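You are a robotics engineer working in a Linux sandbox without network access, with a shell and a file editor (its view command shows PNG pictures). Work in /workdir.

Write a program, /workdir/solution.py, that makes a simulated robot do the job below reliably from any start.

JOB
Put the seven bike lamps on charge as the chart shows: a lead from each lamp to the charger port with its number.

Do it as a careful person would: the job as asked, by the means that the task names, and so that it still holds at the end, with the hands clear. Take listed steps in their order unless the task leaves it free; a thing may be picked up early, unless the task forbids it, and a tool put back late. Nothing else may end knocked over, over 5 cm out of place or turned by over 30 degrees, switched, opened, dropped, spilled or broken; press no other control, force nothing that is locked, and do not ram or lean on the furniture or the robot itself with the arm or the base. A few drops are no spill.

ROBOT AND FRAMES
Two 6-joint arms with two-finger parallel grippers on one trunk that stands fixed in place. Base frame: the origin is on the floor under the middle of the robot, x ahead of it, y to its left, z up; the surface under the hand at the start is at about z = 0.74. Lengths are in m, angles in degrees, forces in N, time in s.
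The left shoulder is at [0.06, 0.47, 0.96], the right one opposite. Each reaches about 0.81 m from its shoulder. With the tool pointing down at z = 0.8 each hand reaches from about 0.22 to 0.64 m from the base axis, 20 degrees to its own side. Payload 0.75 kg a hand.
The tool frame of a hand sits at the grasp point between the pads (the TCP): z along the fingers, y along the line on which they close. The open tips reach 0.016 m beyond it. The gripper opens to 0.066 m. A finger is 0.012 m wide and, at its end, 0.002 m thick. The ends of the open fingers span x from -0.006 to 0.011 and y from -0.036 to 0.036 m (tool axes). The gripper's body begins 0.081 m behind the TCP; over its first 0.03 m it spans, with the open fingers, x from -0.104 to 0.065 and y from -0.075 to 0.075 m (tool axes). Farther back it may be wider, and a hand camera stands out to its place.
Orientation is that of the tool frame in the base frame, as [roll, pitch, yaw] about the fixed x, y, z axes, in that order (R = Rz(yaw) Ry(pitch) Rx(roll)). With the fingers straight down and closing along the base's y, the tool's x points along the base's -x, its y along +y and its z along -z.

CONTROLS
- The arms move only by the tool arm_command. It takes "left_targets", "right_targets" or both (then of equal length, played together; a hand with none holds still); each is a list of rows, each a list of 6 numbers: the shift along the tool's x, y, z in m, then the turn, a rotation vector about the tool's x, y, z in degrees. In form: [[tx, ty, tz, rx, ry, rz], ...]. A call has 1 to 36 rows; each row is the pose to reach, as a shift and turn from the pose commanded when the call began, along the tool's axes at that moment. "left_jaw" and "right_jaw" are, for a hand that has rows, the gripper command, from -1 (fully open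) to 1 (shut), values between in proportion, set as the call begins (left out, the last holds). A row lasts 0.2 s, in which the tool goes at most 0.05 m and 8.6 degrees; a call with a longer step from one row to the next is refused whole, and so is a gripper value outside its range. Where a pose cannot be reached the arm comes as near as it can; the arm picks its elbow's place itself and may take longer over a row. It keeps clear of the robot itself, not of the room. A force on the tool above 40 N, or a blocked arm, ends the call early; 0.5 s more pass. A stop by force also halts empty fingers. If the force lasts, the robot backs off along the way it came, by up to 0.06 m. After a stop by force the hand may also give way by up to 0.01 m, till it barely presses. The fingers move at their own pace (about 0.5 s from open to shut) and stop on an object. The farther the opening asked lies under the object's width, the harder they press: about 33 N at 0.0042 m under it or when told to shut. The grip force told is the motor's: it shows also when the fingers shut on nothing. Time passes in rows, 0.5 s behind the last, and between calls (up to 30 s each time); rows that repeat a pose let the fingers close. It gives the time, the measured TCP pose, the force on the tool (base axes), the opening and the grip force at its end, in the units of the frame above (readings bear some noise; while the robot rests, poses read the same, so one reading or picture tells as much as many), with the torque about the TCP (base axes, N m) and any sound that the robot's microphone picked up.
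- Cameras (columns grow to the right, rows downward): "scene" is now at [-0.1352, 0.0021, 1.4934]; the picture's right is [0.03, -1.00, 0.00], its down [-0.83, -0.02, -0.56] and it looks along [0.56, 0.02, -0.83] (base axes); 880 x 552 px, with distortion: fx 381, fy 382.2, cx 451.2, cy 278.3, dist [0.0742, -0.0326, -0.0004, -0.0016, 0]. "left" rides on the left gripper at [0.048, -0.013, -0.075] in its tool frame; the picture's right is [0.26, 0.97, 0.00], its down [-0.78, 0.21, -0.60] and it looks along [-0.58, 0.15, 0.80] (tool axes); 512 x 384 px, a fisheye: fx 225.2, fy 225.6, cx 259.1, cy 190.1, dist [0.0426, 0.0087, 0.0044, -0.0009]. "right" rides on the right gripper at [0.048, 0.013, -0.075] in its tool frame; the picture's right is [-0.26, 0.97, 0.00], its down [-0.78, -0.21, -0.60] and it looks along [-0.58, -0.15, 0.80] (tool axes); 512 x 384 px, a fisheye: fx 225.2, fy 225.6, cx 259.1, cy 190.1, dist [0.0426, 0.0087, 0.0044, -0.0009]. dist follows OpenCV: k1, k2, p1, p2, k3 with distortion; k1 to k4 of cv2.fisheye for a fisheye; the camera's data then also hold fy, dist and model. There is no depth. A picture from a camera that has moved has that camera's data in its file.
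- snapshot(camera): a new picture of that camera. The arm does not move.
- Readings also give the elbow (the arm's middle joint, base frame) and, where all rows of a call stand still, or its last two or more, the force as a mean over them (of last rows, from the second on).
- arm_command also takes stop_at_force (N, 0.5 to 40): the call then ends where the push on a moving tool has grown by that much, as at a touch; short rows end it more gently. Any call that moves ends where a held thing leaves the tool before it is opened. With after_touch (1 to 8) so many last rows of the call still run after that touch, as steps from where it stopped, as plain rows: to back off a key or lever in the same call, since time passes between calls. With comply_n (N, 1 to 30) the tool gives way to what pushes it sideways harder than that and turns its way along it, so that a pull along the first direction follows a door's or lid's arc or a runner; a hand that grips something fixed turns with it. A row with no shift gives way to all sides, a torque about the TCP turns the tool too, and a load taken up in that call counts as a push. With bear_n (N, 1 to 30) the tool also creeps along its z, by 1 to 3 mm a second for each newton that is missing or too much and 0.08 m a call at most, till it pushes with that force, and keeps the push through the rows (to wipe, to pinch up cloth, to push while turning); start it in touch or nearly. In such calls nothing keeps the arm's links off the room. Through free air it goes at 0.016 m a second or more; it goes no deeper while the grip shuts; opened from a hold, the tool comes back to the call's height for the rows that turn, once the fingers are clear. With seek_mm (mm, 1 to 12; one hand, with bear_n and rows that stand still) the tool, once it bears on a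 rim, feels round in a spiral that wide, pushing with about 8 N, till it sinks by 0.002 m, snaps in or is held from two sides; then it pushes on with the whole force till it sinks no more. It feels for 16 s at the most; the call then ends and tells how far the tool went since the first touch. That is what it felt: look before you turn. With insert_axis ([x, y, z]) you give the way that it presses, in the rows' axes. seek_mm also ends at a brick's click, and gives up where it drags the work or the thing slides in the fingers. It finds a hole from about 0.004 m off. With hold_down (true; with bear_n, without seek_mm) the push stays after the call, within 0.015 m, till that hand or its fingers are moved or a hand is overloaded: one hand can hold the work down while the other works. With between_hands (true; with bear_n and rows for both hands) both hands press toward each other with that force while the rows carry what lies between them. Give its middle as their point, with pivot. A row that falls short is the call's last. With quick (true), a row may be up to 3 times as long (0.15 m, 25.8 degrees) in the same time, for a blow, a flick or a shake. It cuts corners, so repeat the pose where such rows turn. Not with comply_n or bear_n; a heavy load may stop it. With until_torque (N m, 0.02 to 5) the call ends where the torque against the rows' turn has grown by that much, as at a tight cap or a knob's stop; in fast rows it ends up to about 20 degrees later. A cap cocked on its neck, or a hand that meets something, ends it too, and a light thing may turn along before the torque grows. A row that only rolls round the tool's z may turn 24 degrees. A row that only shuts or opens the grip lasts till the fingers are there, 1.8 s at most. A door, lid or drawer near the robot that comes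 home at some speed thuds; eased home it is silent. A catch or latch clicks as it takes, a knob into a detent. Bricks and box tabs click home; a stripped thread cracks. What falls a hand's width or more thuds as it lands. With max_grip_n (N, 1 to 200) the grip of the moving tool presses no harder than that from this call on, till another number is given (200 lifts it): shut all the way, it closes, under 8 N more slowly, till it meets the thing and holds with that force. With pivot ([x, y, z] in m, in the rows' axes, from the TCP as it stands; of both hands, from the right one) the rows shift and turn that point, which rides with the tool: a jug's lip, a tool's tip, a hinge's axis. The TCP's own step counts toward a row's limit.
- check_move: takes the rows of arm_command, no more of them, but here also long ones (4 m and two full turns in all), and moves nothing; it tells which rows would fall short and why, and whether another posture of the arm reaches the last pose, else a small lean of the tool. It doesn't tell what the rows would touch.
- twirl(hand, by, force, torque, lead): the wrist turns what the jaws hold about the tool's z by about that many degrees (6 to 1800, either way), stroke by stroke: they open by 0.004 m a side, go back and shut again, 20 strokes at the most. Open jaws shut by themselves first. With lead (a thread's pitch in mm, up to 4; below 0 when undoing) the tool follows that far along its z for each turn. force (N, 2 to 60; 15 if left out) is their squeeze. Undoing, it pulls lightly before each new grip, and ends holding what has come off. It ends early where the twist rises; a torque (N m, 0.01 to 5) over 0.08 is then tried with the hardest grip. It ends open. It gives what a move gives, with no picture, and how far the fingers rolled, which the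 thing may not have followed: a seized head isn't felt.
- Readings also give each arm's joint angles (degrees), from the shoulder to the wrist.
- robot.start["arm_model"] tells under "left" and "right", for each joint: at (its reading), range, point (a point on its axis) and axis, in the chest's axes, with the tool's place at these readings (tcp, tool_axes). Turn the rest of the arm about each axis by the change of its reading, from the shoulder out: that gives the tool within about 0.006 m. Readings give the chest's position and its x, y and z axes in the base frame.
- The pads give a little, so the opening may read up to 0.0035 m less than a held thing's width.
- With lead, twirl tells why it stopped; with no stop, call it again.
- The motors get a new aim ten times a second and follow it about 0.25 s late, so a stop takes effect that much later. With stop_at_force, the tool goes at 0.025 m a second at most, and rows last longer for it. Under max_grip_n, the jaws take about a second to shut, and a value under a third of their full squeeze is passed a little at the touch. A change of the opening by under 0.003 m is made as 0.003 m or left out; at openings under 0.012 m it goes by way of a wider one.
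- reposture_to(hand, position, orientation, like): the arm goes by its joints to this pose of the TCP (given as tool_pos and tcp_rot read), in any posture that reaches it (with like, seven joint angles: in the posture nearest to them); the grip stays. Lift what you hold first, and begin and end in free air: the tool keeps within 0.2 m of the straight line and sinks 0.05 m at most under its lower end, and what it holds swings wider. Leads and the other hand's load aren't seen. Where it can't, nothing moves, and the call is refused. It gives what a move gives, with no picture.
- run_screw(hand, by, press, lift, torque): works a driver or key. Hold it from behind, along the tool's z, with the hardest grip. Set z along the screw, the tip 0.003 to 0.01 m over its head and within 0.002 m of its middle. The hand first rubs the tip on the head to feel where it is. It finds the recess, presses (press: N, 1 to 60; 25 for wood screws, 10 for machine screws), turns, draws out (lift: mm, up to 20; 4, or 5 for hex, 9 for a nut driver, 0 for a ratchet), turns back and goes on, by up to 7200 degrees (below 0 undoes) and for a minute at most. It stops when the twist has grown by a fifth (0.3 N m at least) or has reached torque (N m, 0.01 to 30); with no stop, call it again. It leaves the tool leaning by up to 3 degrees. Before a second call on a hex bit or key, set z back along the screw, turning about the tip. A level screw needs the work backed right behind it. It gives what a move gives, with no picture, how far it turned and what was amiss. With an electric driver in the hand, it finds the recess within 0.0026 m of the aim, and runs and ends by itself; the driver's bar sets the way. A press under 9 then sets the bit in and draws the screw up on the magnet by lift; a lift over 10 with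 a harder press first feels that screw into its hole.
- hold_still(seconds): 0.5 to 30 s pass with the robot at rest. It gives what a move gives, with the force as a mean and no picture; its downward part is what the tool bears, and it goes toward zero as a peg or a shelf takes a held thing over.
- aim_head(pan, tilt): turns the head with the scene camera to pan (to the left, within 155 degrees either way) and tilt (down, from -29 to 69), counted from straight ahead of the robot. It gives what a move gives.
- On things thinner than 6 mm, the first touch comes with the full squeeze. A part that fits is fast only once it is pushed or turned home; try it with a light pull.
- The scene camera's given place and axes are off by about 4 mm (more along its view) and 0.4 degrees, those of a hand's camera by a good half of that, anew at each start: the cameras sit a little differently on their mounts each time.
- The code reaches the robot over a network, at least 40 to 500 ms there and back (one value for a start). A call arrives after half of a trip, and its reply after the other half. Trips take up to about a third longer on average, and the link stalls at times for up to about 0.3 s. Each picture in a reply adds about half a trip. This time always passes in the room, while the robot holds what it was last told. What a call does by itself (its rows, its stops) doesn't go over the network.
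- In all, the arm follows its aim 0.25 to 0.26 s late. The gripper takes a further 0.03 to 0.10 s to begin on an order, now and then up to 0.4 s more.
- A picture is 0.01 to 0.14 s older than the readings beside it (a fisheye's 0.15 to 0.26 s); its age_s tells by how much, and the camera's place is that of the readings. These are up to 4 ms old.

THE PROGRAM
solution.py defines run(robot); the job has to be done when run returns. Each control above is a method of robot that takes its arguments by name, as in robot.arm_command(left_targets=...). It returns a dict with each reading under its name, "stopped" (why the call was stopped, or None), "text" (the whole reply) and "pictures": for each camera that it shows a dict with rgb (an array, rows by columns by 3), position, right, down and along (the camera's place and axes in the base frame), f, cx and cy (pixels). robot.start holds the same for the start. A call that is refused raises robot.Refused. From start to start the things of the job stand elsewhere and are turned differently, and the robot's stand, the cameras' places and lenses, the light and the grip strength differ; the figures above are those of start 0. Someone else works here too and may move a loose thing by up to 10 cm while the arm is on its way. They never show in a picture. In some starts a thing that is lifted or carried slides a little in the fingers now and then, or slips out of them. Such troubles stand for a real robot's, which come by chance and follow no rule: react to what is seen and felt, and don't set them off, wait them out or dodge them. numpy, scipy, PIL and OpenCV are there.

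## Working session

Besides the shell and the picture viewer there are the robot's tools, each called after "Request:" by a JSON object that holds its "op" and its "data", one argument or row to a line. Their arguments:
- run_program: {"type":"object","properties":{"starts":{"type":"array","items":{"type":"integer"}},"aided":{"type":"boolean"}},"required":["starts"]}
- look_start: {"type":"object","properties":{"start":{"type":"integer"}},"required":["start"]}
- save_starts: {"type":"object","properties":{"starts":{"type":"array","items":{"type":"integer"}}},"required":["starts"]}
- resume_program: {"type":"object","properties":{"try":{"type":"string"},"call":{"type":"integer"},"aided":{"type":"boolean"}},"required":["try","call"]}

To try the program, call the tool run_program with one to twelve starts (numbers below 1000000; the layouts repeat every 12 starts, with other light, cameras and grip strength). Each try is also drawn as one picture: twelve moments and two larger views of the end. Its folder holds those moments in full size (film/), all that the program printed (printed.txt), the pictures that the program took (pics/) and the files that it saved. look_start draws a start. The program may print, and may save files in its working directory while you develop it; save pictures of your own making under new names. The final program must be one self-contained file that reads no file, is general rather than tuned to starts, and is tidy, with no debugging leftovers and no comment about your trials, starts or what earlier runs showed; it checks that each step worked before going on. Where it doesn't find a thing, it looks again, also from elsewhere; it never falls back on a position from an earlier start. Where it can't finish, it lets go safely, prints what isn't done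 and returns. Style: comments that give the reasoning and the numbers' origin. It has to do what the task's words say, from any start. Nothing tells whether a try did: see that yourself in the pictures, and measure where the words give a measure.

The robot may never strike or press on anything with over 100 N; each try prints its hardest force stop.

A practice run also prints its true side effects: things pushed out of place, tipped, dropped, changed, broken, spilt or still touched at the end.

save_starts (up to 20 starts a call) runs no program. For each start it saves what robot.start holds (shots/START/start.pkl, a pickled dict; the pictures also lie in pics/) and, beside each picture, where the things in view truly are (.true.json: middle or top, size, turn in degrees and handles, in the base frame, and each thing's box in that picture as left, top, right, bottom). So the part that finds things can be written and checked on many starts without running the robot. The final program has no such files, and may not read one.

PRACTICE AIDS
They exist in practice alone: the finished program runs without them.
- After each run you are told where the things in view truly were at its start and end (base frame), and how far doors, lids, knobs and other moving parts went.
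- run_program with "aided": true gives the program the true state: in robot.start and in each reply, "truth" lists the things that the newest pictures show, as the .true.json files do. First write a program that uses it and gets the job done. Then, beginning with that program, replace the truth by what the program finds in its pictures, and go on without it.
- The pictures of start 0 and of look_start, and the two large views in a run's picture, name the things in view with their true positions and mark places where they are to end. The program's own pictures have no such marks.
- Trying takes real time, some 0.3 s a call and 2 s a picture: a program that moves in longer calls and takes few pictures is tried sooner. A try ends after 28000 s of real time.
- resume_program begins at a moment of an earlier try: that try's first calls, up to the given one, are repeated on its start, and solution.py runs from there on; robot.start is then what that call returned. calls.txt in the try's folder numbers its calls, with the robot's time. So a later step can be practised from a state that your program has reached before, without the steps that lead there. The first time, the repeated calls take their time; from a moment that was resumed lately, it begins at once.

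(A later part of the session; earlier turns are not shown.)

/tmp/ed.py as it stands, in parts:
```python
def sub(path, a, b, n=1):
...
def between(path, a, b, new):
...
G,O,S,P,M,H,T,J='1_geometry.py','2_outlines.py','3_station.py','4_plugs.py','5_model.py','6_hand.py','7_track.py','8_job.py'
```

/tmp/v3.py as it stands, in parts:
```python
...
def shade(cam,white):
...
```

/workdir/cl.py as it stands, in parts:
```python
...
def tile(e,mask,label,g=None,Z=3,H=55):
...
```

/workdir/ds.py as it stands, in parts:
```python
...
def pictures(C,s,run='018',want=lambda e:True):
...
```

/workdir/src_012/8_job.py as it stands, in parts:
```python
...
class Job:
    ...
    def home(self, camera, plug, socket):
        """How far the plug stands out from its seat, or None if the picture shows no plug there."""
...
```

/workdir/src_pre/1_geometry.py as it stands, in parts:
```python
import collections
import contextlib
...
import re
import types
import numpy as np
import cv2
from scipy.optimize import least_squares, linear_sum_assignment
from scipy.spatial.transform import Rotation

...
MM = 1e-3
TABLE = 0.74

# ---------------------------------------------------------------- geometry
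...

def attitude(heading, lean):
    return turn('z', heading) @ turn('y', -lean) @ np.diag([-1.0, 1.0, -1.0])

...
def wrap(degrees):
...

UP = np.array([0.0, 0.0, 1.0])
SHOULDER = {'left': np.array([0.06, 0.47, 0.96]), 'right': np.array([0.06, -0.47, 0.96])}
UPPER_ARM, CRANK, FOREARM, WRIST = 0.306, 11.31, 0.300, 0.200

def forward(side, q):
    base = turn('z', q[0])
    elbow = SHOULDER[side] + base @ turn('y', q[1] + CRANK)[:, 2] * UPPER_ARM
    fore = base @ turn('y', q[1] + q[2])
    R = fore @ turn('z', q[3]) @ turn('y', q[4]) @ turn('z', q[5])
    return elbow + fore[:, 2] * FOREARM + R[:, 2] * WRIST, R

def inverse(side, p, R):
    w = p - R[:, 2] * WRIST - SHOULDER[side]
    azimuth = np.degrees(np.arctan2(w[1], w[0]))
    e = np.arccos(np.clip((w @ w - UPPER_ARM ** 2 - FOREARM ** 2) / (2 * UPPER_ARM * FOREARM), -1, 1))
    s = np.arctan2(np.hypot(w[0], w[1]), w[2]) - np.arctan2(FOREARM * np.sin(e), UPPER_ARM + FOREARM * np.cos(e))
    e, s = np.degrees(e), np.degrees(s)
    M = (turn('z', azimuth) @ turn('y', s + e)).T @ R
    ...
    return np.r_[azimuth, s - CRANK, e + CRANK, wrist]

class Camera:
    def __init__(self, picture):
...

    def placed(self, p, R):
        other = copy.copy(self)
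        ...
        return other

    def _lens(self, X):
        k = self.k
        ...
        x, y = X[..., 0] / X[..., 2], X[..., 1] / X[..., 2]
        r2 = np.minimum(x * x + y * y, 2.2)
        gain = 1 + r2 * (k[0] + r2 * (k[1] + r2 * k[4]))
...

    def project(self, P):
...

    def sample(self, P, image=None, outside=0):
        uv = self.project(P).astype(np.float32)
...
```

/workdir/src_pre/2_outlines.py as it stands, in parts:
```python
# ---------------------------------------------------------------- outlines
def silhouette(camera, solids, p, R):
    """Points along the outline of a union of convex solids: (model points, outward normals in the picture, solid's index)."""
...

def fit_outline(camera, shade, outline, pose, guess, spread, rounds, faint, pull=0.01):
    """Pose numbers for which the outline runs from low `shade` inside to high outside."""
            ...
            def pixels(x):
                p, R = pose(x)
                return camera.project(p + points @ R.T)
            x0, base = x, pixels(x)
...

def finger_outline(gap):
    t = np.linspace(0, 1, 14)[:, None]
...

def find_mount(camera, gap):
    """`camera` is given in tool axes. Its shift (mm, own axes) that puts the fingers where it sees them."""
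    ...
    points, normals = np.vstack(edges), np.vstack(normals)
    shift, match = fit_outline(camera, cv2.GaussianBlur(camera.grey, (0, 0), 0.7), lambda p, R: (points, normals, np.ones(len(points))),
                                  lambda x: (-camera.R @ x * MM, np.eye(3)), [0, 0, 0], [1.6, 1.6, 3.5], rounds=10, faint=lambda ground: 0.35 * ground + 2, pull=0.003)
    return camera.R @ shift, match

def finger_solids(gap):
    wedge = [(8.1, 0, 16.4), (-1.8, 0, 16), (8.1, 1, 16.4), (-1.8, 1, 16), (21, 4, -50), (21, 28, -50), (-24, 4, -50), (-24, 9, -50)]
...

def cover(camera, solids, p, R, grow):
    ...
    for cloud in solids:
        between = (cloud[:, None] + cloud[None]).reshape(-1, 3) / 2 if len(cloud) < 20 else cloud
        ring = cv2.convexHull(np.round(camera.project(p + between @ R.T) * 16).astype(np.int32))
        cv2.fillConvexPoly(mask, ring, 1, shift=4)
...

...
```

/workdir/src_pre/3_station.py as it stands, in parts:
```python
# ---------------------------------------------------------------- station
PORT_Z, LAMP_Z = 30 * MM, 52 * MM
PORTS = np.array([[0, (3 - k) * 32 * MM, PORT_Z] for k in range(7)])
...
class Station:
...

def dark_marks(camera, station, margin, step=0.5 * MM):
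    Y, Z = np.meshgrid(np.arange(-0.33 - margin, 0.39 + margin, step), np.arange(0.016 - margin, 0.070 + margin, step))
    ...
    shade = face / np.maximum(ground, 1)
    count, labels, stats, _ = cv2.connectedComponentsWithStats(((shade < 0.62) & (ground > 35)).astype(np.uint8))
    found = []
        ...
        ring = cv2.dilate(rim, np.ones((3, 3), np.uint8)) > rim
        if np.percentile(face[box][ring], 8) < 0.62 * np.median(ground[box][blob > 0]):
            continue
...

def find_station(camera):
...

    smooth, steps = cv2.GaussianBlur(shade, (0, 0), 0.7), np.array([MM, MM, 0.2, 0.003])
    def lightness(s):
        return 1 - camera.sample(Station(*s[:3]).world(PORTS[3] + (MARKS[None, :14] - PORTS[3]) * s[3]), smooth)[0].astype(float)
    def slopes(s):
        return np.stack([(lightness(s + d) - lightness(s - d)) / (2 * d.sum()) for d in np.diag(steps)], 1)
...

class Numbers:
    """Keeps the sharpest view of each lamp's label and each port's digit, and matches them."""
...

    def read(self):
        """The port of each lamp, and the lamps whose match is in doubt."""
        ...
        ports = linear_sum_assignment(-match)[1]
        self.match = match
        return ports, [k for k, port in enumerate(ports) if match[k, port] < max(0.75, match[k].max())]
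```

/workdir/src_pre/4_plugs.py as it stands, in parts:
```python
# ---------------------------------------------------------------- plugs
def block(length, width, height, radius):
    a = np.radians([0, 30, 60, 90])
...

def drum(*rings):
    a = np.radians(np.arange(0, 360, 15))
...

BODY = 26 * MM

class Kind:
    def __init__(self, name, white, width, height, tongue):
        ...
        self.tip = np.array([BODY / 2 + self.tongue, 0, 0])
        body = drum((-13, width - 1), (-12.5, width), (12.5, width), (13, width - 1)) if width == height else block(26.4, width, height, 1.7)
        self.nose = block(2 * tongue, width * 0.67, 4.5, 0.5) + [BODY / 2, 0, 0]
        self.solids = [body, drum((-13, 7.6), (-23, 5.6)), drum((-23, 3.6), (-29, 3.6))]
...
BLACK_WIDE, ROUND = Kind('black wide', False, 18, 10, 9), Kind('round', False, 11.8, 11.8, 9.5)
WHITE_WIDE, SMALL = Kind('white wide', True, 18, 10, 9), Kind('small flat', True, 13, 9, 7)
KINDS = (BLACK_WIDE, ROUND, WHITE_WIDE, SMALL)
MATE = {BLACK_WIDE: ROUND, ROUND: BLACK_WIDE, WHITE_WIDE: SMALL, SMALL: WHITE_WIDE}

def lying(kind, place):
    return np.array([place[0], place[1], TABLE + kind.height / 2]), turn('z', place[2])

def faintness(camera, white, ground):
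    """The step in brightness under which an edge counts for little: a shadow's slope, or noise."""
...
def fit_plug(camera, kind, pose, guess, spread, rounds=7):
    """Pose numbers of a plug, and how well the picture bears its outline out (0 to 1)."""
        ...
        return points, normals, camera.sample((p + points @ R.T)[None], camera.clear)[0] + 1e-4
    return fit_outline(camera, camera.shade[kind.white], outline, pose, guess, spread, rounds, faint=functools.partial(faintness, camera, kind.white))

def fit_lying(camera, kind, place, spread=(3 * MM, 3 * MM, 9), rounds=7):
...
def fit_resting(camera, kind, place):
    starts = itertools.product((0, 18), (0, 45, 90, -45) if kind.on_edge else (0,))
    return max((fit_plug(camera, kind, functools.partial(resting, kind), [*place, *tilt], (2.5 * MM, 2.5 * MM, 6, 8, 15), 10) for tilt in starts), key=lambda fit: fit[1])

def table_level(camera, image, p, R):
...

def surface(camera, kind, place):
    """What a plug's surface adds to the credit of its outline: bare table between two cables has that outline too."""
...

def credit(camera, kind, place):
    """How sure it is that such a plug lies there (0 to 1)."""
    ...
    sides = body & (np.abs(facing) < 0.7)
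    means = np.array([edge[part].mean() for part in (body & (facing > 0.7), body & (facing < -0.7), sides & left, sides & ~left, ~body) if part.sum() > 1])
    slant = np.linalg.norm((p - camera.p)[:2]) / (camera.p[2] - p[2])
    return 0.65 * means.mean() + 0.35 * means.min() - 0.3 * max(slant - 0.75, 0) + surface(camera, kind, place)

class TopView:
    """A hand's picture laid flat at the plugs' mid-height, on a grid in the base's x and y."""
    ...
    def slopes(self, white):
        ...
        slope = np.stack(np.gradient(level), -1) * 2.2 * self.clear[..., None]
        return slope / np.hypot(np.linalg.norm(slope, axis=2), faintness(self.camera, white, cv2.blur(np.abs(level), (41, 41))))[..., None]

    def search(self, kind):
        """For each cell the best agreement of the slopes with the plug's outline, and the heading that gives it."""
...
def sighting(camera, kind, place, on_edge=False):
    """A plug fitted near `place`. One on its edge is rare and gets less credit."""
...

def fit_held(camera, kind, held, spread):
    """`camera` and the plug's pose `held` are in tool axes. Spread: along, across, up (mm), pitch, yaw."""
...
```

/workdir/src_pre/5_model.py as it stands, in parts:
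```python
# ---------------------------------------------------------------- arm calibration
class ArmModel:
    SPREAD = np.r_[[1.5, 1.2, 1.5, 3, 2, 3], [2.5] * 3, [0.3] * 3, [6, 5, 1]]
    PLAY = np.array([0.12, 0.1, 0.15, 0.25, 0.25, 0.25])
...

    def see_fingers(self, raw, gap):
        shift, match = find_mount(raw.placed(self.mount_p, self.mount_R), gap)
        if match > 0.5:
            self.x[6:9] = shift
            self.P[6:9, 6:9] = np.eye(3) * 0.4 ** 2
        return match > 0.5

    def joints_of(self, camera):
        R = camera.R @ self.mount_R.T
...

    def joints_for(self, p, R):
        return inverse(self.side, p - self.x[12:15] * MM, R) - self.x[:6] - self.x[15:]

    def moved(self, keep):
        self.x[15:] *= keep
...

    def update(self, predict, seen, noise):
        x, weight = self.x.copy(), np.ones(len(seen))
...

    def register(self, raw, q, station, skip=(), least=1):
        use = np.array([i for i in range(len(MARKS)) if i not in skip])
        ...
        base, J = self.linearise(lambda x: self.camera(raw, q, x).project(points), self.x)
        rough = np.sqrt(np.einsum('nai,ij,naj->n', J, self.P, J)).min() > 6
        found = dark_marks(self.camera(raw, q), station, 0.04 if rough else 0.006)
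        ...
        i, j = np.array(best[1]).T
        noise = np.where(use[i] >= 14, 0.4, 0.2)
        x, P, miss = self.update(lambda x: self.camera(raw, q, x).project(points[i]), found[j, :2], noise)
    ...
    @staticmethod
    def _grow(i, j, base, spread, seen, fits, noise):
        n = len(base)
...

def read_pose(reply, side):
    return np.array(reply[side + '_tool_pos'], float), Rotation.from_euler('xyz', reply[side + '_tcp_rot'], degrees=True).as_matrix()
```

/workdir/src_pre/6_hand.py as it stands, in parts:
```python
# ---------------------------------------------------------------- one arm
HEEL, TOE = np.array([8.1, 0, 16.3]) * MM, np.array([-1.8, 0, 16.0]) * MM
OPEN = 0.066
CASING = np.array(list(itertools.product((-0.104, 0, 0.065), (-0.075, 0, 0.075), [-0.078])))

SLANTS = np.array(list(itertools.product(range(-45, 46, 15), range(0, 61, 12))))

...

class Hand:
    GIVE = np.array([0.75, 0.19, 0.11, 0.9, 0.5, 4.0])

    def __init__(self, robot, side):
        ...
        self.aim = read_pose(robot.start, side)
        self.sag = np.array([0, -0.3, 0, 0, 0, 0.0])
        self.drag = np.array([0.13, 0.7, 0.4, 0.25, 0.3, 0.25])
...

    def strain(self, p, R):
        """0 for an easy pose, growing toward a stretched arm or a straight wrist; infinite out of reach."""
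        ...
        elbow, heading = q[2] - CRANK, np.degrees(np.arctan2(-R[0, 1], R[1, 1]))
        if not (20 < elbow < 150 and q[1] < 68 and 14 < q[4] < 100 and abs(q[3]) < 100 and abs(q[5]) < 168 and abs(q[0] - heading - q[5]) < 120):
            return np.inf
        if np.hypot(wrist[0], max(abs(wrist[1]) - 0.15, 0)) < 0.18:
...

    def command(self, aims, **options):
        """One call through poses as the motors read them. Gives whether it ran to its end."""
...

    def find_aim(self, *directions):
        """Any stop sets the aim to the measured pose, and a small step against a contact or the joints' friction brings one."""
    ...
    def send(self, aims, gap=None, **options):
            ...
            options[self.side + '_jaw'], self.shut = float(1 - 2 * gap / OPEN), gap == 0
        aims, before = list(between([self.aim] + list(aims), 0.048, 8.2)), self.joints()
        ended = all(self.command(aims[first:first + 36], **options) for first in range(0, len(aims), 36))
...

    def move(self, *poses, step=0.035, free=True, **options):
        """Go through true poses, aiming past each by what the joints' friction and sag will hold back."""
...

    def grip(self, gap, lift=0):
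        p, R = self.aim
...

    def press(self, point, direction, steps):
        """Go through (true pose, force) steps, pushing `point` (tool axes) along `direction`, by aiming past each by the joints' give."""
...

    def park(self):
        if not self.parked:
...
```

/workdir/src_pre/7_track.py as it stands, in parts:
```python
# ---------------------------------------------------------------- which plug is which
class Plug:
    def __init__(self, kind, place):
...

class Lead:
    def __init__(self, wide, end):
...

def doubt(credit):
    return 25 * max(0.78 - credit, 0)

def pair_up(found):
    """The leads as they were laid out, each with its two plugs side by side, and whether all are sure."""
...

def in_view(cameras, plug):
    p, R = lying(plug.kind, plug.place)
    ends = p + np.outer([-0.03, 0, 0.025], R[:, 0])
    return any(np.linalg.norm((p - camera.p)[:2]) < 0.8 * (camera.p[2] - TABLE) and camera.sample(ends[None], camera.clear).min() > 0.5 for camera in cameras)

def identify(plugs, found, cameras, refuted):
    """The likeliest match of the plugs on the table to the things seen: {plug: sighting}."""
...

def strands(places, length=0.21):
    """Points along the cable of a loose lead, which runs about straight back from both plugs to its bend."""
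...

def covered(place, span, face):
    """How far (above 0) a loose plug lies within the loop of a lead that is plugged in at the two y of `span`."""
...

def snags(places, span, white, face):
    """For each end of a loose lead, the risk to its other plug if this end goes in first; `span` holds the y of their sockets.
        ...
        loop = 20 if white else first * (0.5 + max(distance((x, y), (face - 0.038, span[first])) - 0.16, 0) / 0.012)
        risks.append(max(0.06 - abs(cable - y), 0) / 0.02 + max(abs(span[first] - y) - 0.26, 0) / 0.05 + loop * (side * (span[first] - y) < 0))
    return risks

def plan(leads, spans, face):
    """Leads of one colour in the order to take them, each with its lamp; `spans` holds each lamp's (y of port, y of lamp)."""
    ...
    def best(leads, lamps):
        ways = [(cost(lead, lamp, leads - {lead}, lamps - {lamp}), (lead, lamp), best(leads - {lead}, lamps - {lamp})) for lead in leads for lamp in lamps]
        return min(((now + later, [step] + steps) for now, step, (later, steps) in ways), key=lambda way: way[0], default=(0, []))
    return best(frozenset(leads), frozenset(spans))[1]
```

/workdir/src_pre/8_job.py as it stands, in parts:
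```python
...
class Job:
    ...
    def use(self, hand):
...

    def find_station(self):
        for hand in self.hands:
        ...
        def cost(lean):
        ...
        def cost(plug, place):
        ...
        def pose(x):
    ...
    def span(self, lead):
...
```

```bash
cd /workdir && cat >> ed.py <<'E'
import textwrap, re
def _find(lines, anchor, after=None):
    k=0 if after is None else next(i for i,l in enumerate(lines) if after in l)
    hits=[i for i,l in enumerate(lines) if i>=k and anchor in l and '#DEV' not in l]
    assert hits and (after or len(hits)==1),(anchor,len(hits)); return hits[0]
def doc(path, anchor, text, after=None):
    path='/workdir/src/'+path; L=open(path).read().split('\n'); i=_find(L,anchor,after); pad=' '*(len(L[i])-len(L[i].lstrip())+4); j=i+1
    if L[j].lstrip().startswith('"""'):
        while not (L[j].rstrip().endswith('"""') and L[j].strip()!='"""' or (j>i+1 and L[j].strip()=='"""')): j+=1
        j+=1
    L[i+1:j]=textwrap.wrap('"""'+' '.join(text.split())+'"""',130,initial_indent=pad,subsequent_indent=pad,break_on_hyphens=False)
    open(path,'w').write('\n'.join(L))
def note(path, anchor, text, after=None):
    path='/workdir/src/'+path; L=open(path).read().split('\n'); i=_find(L,anchor,after); pad=' '*(len(L[i])-len(L[i].lstrip()))+'# '
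    L[i:i]=textwrap.wrap(' '.join(text.split()),130,initial_indent=pad,subsequent_indent=pad,break_on_hyphens=False)
    open(path,'w').write('\n'.join(L))
E
cat > /tmp/e.py <<'E'
from ed import *
sub(G,"import collections",'''"""Put seven bike lamps on charge: a lead from each lamp to the charger port with its number.

The chart asks for black leads at the black lamps, white leads at the red ones, and the wide plugs in the charger, pushed home.

1. The station (charger and lamps) is found in the scene camera's picture.
2. A socket forgives about 1 mm, while an arm is off by up to 20. So each arm is calibrated against the station's sockets and
   digits in its own camera, and again in every later picture that shows some of them.
3. The plugs are found by their outlines and paired into leads; each lamp's label is matched to a port's digit.
4. Lead by lead, in an order that keeps the loose plugs uncovered, each end is gripped, measured in the fingers, felt into its
   socket and driven home. A lead that is in the way or out of reach is lifted till it hangs free, and laid down elsewhere.
5. All fourteen plugs are looked over, and any that stands out is pushed again.

Lengths are in m, angles in degrees and forces in N, unless marked MM. A pose is (position, rotation matrix); a place on the
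table is [x, y, heading]. The sizes of station, plugs and fingers are measured from the cameras' pictures. The weights in the
costs are set by judgement, on a scale on which 1 is a slight drawback and 10 a likely failure.
"""
import collections''')
sub(G,"import types\nimport numpy as np\nimport cv2\n","import types\n\nimport cv2\nimport numpy as np\n")
sub(G,"UP = np.array([0.0, 0.0, 1.0])\n","")
sub(G,"TABLE = 0.74\n","TABLE = 0.74  # the table's height, from the robot's description\nUP = np.array([0.0, 0.0, 1.0])\n")
doc(G,"def attitude(","The tool with its fingers down, leaning forward by `lean`, and closing across `heading`.")
note(G,"SHOULDER = {","The arm's dimensions, from robot.start['arm_model']. The upper arm is cranked: the elbow lies CRANK degrees off its axis.")
doc(G,"def forward(","The tool's pose for the six joint angles `q`: waist, shoulder, elbow, and the wrist's roll, pitch and roll.")
doc(G,"def inverse(","The joint angles for a pose, with the elbow up. The three wrist axes meet in a point, which the first three joints place.")
doc(G,"class Camera:","A picture with its lens and its place. `clear` is 1 where it shows the room. `shade[white]` is an image in which a plug of that colour is darker than the table; for white ones it is the least of the three colours, which saturates last.")
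doc(G,"def placed(","The same picture, as taken from another pose.")
doc(G,"def _lens(","From the camera's axes to pixels, by OpenCV's models.")
note(G,"r2 = np.minimum(x * x","Beyond the picture's corners (2.2) the polynomial would fold back into it.")
doc(G,"def sample(","The image's values at a 2-D grid of points in space.")

doc(O,"def silhouette(","About 110 points along the outline of a union of convex solids: (model points, outward normals in the picture, solid's index).")
doc(O,"def fit_outline(","""Pose numbers for which the outline runs from low `shade` inside to high outside, and how well it does (0 to 1).
 Cables cross the outline and give false edges, so this is a search by samples, which narrows round its best twentieth or so, rather than a descent.
 An edge counts fully once it is well above `faint`, so that one strong edge cannot outvote the rest; `pull` holds to the guess.""")
doc(O,"def finger_outline(","Points (tool axes) on the edges of the last 25 mm of both fingers.")
doc(O,"def find_mount(","`camera` is given in tool axes. The shift of its mount (mm) that puts the fingers where it sees them, and the match. The mount is off mostly along the view.")
sub(O,"""    shift, match = fit_outline(camera, cv2.GaussianBlur(camera.grey, (0, 0), 0.7), lambda p, R: (points, normals, np.ones(len(points))),
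                                  lambda x: (-camera.R @ x * MM, np.eye(3)), [0, 0, 0], [1.6, 1.6, 3.5], rounds=10, faint=lambda ground: 0.35 * ground + 2, pull=0.003)
""","""    shift, match = fit_outline(camera, cv2.GaussianBlur(camera.grey, (0, 0), 0.7), lambda p, R: (points, normals, np.ones(len(points))),
                               lambda x: (-camera.R @ x * MM, np.eye(3)), [0, 0, 0], [1.6, 1.6, 3.5],
                               rounds=10, faint=lambda ground: 0.35 * ground + 2, pull=0.003)
""")
doc(O,"def finger_solids(","Both fingers (tool axes), each as a wedge and the thicker root behind it.")
sub(O,"        between = (cloud[:, None]","        # The fisheye bends long edges, so a solid with few corners gets their midpoints too.\n        points = (cloud[:, None]")
sub(O,"camera.project(p + between @ R.T)","camera.project(p + points @ R.T)")

note(S,"PORT_Z, LAMP_Z =","""The station's axes: origin on the table under the middle port, x into the sockets, y to the left. All sockets lie in the plane x = 0.
 Sockets 0 to 6 are the ports 1 to 7; 7 to 10 are the black lamps and 11 to 13 the red ones, from left to right.
 A mark is a dark patch in that plane: a socket, or the digit over a port (its centre of ink).""")
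doc(S,"def dark_marks(","""The dark patches of a mark's size in the station's face, looked for `margin` beyond it: rows of [column, row, width, height].
 The picture is laid flat on the face first, so that sizes are true and the centres free of perspective.""")
note(S,"count, labels, stats, _ =","A mark has under 0.62 of the brightness round it.")
note(S,"if np.percentile(face[box][ring], 8)","One that touches another dark thing, such as a cable or a finger, has no true centre.")
doc(S,"def find_station(","The station in the scene camera's picture, and a score: each of the 14 sockets adds up to 1, each red lamp 1.5.")
note(S,"smooth, steps = cv2","From the grid's best cell on, make the picture as dark as it gets at the sockets.")
doc(S,"class Numbers:","Keeps the sharpest view of each lamp's label and each port's digit, and matches them. Both are in the same type, the label 1.37 times as large, so no digit has to be known by its shape.")
doc(S,"def read(","The port of each lamp, and the lamps whose match is in doubt: weak, or better with another port.")
sub(S,"        self.match = match\n","")

doc(P,"def block(","Points on a box with rounded edges (sizes in mm).")
doc(P,"def drum(","Points on a body of revolution about x, from (x, diameter) rings in mm.")
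sub(P,"BODY = 26 * MM\n","BODY = 26 * MM  # the length of every plug's body\n")
doc(P,"class Kind:","""A plug's shape: the body round the origin, the metal tongue ahead of it along x, and behind it the sleeve and a bit of cable.
 `wall` is half the height of the body's upright sides.""")
sub(P,"        body = drum((-13, width - 1), (-12.5, width), (12.5, width), (13, width - 1)) if width == height else block(26.4, width, height, 1.7)\n",
"""        body = (drum((-13, width - 1), (-12.5, width), (12.5, width), (13, width - 1)) if width == height
                else block(26.4, width, height, 1.7))
""")
sub(P,"MATE = {BLACK_WIDE: ROUND, ROUND: BLACK_WIDE, WHITE_WIDE: SMALL, SMALL: WHITE_WIDE}","MATE = {BLACK_WIDE: ROUND, ROUND: BLACK_WIDE, WHITE_WIDE: SMALL, SMALL: WHITE_WIDE}  # the plug at the lead's other end")
doc(P,"def lying(","The pose of a plug that lies flat on the table.")
doc(P,"def faintness(","The step in brightness under which an edge counts for little: a shadow's slope, or noise. White on a bright table has only the room that is left below the picture's brightest.")
sub(P,"    return fit_outline(camera, camera.shade[kind.white], outline, pose, guess, spread, rounds, faint=functools.partial(faintness, camera, kind.white))",
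"""    return fit_outline(camera, camera.shade[kind.white], outline, pose, guess, spread, rounds,
                       faint=functools.partial(faintness, camera, kind.white))""")
sub(P,"    return max((fit_plug(camera, kind, functools.partial(resting, kind), [*place, *tilt], (2.5 * MM, 2.5 * MM, 6, 8, 15), 10) for tilt in starts), key=lambda fit: fit[1])",
"""    return max((fit_plug(camera, kind, functools.partial(resting, kind), [*place, *tilt], (2.5 * MM, 2.5 * MM, 6, 8, 15), 10)
                for tilt in starts), key=lambda fit: fit[1])""")
doc(P,"def surface(","What a plug's surface adds to the credit of its outline, for bare table between two cables has that outline too. A white plug and its sleeve are brighter than the table; a black one is dark, and even along its length.")
doc(P,"def credit(","""How sure it is that such a plug lies there (0 to 1; a plug in plain view has over 0.75, and little else reaches 0.68). It must be grey, and front, back, both sides and
 sleeve must each show an edge. A view from far aside counts for less.""")
sub(P,"    means = np.array([edge[part].mean() for part in (body & (facing > 0.7), body & (facing < -0.7), sides & left, sides & ~left, ~body) if part.sum() > 1])",
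"""    means = np.array([edge[part].mean() for part in (body & (facing > 0.7), body & (facing < -0.7), sides & left, sides & ~left, ~body)
                      if part.sum() > 1])""")
doc(P,"class TopView:","A hand's picture laid flat at the plugs' mid-height, on a grid in the base's x and y. A cell is about a pixel; the margin holds a plug's half length. `seen` is the clear table between the robot's plate (x = 0.19) and the station.")
doc(P,"def slopes(","The direction of the brightness's slope in each cell, shortened where it is faint.")
sub(P,"        return slope / np.hypot(np.linalg.norm(slope, axis=2), faintness(self.camera, white, cv2.blur(np.abs(level), (41, 41))))[..., None]",
"""        faint = faintness(self.camera, white, cv2.blur(np.abs(level), (41, 41)))
        return slope / np.hypot(np.linalg.norm(slope, axis=2), faint)[..., None]""")
doc(P,"def search(","For each cell the best agreement of the slopes with the plug's outline, and the heading that gives it. Seen from aside the walls widen the outline, so it is made anew for each tile.")
doc(P,"def fit_held(","The pose of a plug in the fingers, and the match. `camera` and the guess `held` are in tool axes; the spread is along, across, up (mm), pitch, yaw.")

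doc(M,"class ArmModel:","""Where a hand and its camera truly are: a Kalman filter, fed with the station's marks as the hand's camera sees them. Its 21 numbers are the six joints' offsets, the
 camera mount's shift (mm) and turn, the shift of the station's estimate (mm), and the six joints' play, which is forgotten as the arm moves.""")
note(M,"SPREAD = np.r_[[1.5","Standard deviations at the outset, after the errors that the robot's description gives for joints and cameras.")
between(M,"    def see_fingers","    def joints_of",'''    def see_fingers(self, raw, gap):
        """The fingers in the picture fix the mount, and with it the grasp point, to 0.4 mm."""
        shift, match = find_mount(raw.placed(self.mount_p, self.mount_R), gap)
        if match > 0.5:
            self.x[6:9] = shift
            self.P[6:9, 6:9] = np.eye(3) * 0.4 ** 2

''')
doc(M,"def joints_of(","The joints' readings when a picture was taken.")
doc(M,"def joints_for(","The readings at which the tool truly has this pose.")
doc(M,"def moved(","Keep only this share of what is known of the play.")
doc(M,"def update(","An iterated update that discounts stray marks. Gives the new state, its covariance and what is left over in pixels.")
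doc(M,"def register(","""Learn from the marks in a picture, but for those in `skip`, if at least `least` agree. Gives those used. The ports look alike, so
 every pairing of a mark with a patch is tried as a seed, and the one that explains the most wins.""")
note(M,"rough = np.sqrt(","While the marks' places are unsure by over 6 pixels, look farther and allow more.")
note(M,"noise = np.where(use[i]","In pixels; a digit's centre is less sharp than a socket's.")
doc(M,"def _grow(","From mark `i` at patch `j`, add the surest pair and narrow the others' places by it, over and over. Gives the pairs and their misfit. 12 and 20 are wide chi-square gates for two coordinates.")
doc(M,"def read_pose(","The tool's pose as the motors read it.")

sub(H,"HEEL, TOE =","# The two corners of a fingertip, in tool axes. With the tool leaning forward the heel is the lower one.\nHEEL, TOE =")
note(H,"CASING = np.array(","The lower face of the gripper's body, from the robot's description.")
sub(H,"OPEN = 0.066\n","OPEN = 0.066  # the gripper's widest opening\n")
note(H,"SLANTS = np.array(","The (turn, lean) that the tool may take on while a lead hangs from it.")
doc(H,"class Hand:","One arm. Poses are true ones unless said otherwise; `aim` is the pose last commanded, as the motors read it.")
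note(H,"GIVE = np.array(","How far each joint gives under load, in degrees per N m, measured by pressing on the charger.")
note(H,"self.sag = np.array(","By how many degrees each joint stays behind its aim, for the arm's weight and for friction. Both are refined in every free move.")
doc(H,"def strain(","0 for an easy pose, growing toward a stretched arm, a straight wrist or the robot's plate; infinite out of reach. The limits keep some degrees inside the joints' ranges, and the wrist clear of the trunk.")
sub(H,"        if not (20 < elbow < 150 and q[1] < 68 and 14 < q[4] < 100 and abs(q[3]) < 100 and abs(q[5]) < 168 and abs(q[0] - heading - q[5]) < 120):",
"""        if not (20 < elbow < 150 and q[1] < 68 and 14 < q[4] < 100 and abs(q[3]) < 100 and abs(q[5]) < 168
                and abs(q[0] - heading - q[5]) < 120):""")
doc(H,"def command(","One call through poses as the motors read them. Gives whether it ran to its end. A plug snaps as it goes home and pops as it comes out; both sounds are noted.")
doc(H,"def find_aim(","Rows count from the aim, which is unknown after the robot has steered by itself. Any stop sets it to the measured pose, and a small step against a contact or the joints' friction brings one.")
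note(H,"aims, before = list(between(","A call takes 36 rows of 0.05 m and 8.6 degrees at most.")
doc(H,"def move(","Go through true poses, aiming past each by what the joints' friction and sag will hold back. A move that is not `free` may touch something, so nothing is learnt from it.")
doc(H,"def grip(","Set the opening; three rows give the fingers their time.")
doc(H,"def press(","Go through (true pose, force) steps, pushing `point` (tool axes) along `direction`, by aiming past each by the joints' give. The robot's own bearing lets the soft wrist twist, which jams a plug; this keeps it square.")
doc(H,"def park(","Up and out to the hand's own side, clear of the other arm and of the scene camera's view.")

doc(T,"class Plug:","`adrift` is how far it may be from `place` (0: it was seen there since it was last disturbed). `snapped` is what was heard, `seated` what was concluded.")
doc(T,"class Lead:","Its wide plug, then its lamp's. `layer` counts the order in which the leads were begun, which is how they lie on each other. `aside` is how far beside the held plug the other is let down when the lead is laid out.")
doc(T,"def doubt(","The cost of trusting a sighting.")
doc(T,"def pair_up(","The leads as they were laid out, each with its two plugs side by side, and whether all are sure. The chart shows four black leads and three white ones.")
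doc(T,"def in_view(","Whether one of the pictures shows the whole of the plug's place.")
sub(T,"    return any(np.linalg.norm((p - camera.p)[:2]) < 0.8 * (camera.p[2] - TABLE) and camera.sample(ends[None], camera.clear).min() > 0.5 for camera in cameras)",
"""    return any(np.linalg.norm((p - camera.p)[:2]) < 0.8 * (camera.p[2] - TABLE) and camera.sample(ends[None], camera.clear).min() > 0.5
               for camera in cameras)""")
doc(T,"def identify(","""The likeliest match of the plugs on the table to the things seen: {plug: sighting}. Plugs of a kind look alike, and only their
 history tells whose ends they are. So one that is seen within 6 mm of its place keeps it, a move costs less for one that is adrift, and
 missing one costs more if its place was in view. A sighting that a closer look has `refuted` counts for less.""")
doc(T,"def strands(","Points along the cable of a loose lead, which runs about straight back from both plugs to its bend, half its length away.")
doc(T,"def covered(","How far (above 0) a loose plug lies within the loop of a lead that is plugged in at the two y of `span`. The loop narrows away from the station's `face`; 25 mm are added for the fingers.")
doc(T,"def snags(","""For each end of a loose lead, the risk to its other plug if this end goes in first; `span` holds the y of their sockets. The cable may come to lie on that plug,
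 or drag it off (from 0.26 m on it is nearly taut). And where the one passes the other a loop forms, which rolls a flat plug on its edge once it is drawn tight; a
 white lead would even have to be crossed back again.""")
sub(T,"        risks.append(max(0.06 - abs(cable - y), 0) / 0.02 + max(abs(span[first] - y) - 0.26, 0) / 0.05 + loop * (side * (span[first] - y) < 0))",
"""        risks.append(max(0.06 - abs(cable - y), 0) / 0.02 + max(abs(span[first] - y) - 0.26, 0) / 0.05
                     + loop * (side * (span[first] - y) < 0))""")
doc(T,"def plan(","""Leads of one colour in the order to take them, each with its lamp; `spans` holds each lamp's (y of port, y of lamp). A step costs for the loose plugs that it
 covers, the later sockets that it bars, the length of its ways and its snags. All orders are weighed.""")
sub(T,"        ways = [(cost(lead, lamp, leads - {lead}, lamps - {lamp}), (lead, lamp), best(leads - {lead}, lamps - {lamp})) for lead in leads for lamp in lamps]",
"""        ways = [(cost(lead, lamp, leads - {lead}, lamps - {lamp}), (lead, lamp), best(leads - {lead}, lamps - {lamp}))
                for lead in leads for lamp in lamps]""")
E
python /tmp/e.py && sh build.sh && grep -v '#DEV' src/8_job.py | awk 'length>140' | cut -c1-200
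```

```text
Traceback (most recent call last):
  File "/tmp/e.py", line 22, in <module>
    doc(G,"def attitude(","The tool with its fingers down, leaning forward by `lean`, and closing across `heading`.")
    ^^^
NameError: name 'doc' is not defined
```

```bash
cd /workdir; ls; ls /tmp/*.py; cat ed.py; head -30 /tmp/e.py; cat build.sh
```

```text
__pycache__
an25.py
an25b.py
an25c.py
at.py
ba.py
blob.py
build.sh
c2.py
c3.py
cl.py
core.py
core018.py
core019.py
core022.py
core023.py
core_pre.py
data
data22
data23
det.py
dev.py
devlib.py
ds.py
dump.py
dump22.py
dump23.py
ed.py
ev23.py
ev23b.py
exp.py
exp2.py
exp3.py
exp4.py
exp5.py
exp6.py
exp_hoist.py
f2.py
f3.py
f4.py
f5.py
feat.py
films.py
fin.py
fitarm.py
fuzz.py
hv.py
hv2.py
land.py
land2.py
land3.py
lay.py
lay12.py
lg.sh
lib.py
mont.py
noh.py
pics
plan.py
raw.py
runs
scenes.py
seq.py
shots
show.py
sm.py
solution.py
src
src_012
src_014
src_015
src_018
src_019
src_022
src_023
src_pre
st.py
start0
summ.py
sv.py
t1.py
t10.py
t11.py
t2.py
t3.py
t4.py
t5.py
t6.py
t7.py
t8.py
t9.py
tk.py
w1.py
w2.py
yaw23.py
/tmp/a1.py
/tmp/a2.py
/tmp/c2.py
/tmp/e.py
/tmp/e1.py
/tmp/e2.py
/tmp/e3.py
/tmp/e4.py
/tmp/e5.py
/tmp/e6.py
/tmp/ed.py
/tmp/f.py
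/tmp/ins.py
/tmp/ins2.py
/tmp/k.py
/tmp/k1.py
/tmp/k2.py
/tmp/lay.py
/tmp/mockexp.py
/tmp/obs.py
/tmp/oor.py
/tmp/plan.py
/tmp/q.py
/tmp/r.py
/tmp/reach.py
/tmp/rf.py
/tmp/rp.py
/tmp/s1.py
/tmp/s2.py
/tmp/sh.py
/tmp/sit.py
/tmp/solution_keep.py
/tmp/sync.py
/tmp/sync2.py
/tmp/t.py
/tmp/texts.py
/tmp/tm.py
/tmp/tx.py
/tmp/v.py
/tmp/v1.py
/tmp/v10.py
/tmp/v11.py
/tmp/v12.py
/tmp/v13.py
/tmp/v14.py
/tmp/v2.py
/tmp/v3.py
/tmp/v4.py
/tmp/v5.py
/tmp/v6.py
/tmp/v7.py
/tmp/v8.py
/tmp/v9.py
def sub(path, a, b, n=1):
    path='/workdir/src/'+path; s=open(path).read(); assert s.count(a)>=1,(path,a); open(path,'w').write(s.replace(a,b) if n==0 else s.replace(a,b,n))
def between(path, a, b, new):
    path='/workdir/src/'+path; s=open(path).read(); i=s.index(a); j=s.index(b,i) if b else len(s); open(path,'w').write(s[:i]+new+s[j:])
G,O,S,P,M,H,T,J='1_geometry.py','2_outlines.py','3_station.py','4_plugs.py','5_model.py','6_hand.py','7_track.py','8_job.py'
import textwrap, re
def _find(lines, anchor, after=None):
    k=0 if after is None else next(i for i,l in enumerate(lines) if after in l)
    hits=[i for i,l in enumerate(lines) if i>=k and anchor in l and '#DEV' not in l]
    assert hits and (after or len(hits)==1),(anchor,len(hits)); return hits[0]
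def doc(path, anchor, text, after=None):
    path='/workdir/src/'+path; L=open(path).read().split('\n'); i=_find(L,anchor,after); pad=' '*(len(L[i])-len(L[i].lstrip())+4); j=i+1
    if L[j].lstrip().startswith('"""'):
        while not (L[j].rstrip().endswith('"""') and L[j].strip()!='"""' or (j>i+1 and L[j].strip()=='"""')): j+=1
        j+=1
    L[i+1:j]=textwrap.wrap('"""'+' '.join(text.split())+'"""',130,initial_indent=pad,subsequent_indent=pad,break_on_hyphens=False)
    open(path,'w').write('\n'.join(L))
def note(path, anchor, text, after=None):
    path='/workdir/src/'+path; L=open(path).read().split('\n'); i=_find(L,anchor,after); pad=' '*(len(L[i])-len(L[i].lstrip()))+'# '
    L[i:i]=textwrap.wrap(' '.join(text.split()),130,initial_indent=pad,subsequent_indent=pad,break_on_hyphens=False)
    open(path,'w').write('\n'.join(L))
from ed import *
sub(G,"import collections",'''"""Put seven bike lamps on charge: a lead from each lamp to the charger port with its number.

The chart asks for black leads at the black lamps, white leads at the red ones, and the wide plugs in the charger, pushed home.

1. The station (charger and lamps) is found in the scene camera's picture.
2. A socket forgives about 1 mm, while an arm is off by up to 20. So each arm is calibrated against the station's sockets and
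   digits in its own camera, and again in every later picture that shows some of them.
3. The plugs are found by their outlines and paired into leads; each lamp's label is matched to a port's digit.
4. Lead by lead, in an order that keeps the loose plugs uncovered, each end is gripped, measured in the fingers, felt into its
   socket and driven home. A lead that is in the way or out of reach is lifted till it hangs free, and laid down elsewhere.
5. All fourteen plugs are looked over, and any that stands out is pushed again.

Lengths are in m, angles in degrees and forces in N, unless marked MM. A pose is (position, rotation matrix); a place on the
table is [x, y, heading]. The sizes of station, plugs and fingers are measured from the cameras' pictures. The weights in the
costs are set by judgement, on a scale on which 1 is a slight drawback and 10 a likely failure.
"""
import collections''')
sub(G,"import types\nimport numpy as np\nimport cv2\n","import types\n\nimport cv2\nimport numpy as np\n")
sub(G,"UP = np.array([0.0, 0.0, 1.0])\n","")
sub(G,"TABLE = 0.74\n","TABLE = 0.74  # the table's height, from the robot's description\nUP = np.array([0.0, 0.0, 1.0])\n")
doc(G,"def attitude(","The tool with its fingers down, leaning forward by `lean`, and closing across `heading`.")
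note(G,"SHOULDER = {","The arm's dimensions, from robot.start['arm_model']. The upper arm is cranked: the elbow lies CRANK degrees off its axis.")
doc(G,"def forward(","The tool's pose for the six joint angles `q`: waist, shoulder, elbow, and the wrist's roll, pitch and roll.")
doc(G,"def inverse(","The joint angles for a pose, with the elbow up. The three wrist axes meet in a point, which the first three joints place.")
doc(G,"class Camera:","A picture with its lens and its place. `clear` is 1 where it shows the room. `shade[white]` is an image in which a plug of that colour is darker than the table; for white ones it is the least of the three colours, which saturates last.")
doc(G,"def placed(","The same picture, as taken from another pose.")
doc(G,"def _lens(","From the camera's axes to pixels, by OpenCV's models.")
note(G,"r2 = np.minimum(x * x","Beyond the picture's corners (2.2) the polynomial would fold back into it.")
doc(G,"def sample(","The image's values at a 2-D grid of points in space.")
cd /workdir; cat src/[0-9]*.py | sed -e '/^#DEVLIB/{r devlib.py' -e 'd}' > core.py; cp core.py solution.py
```

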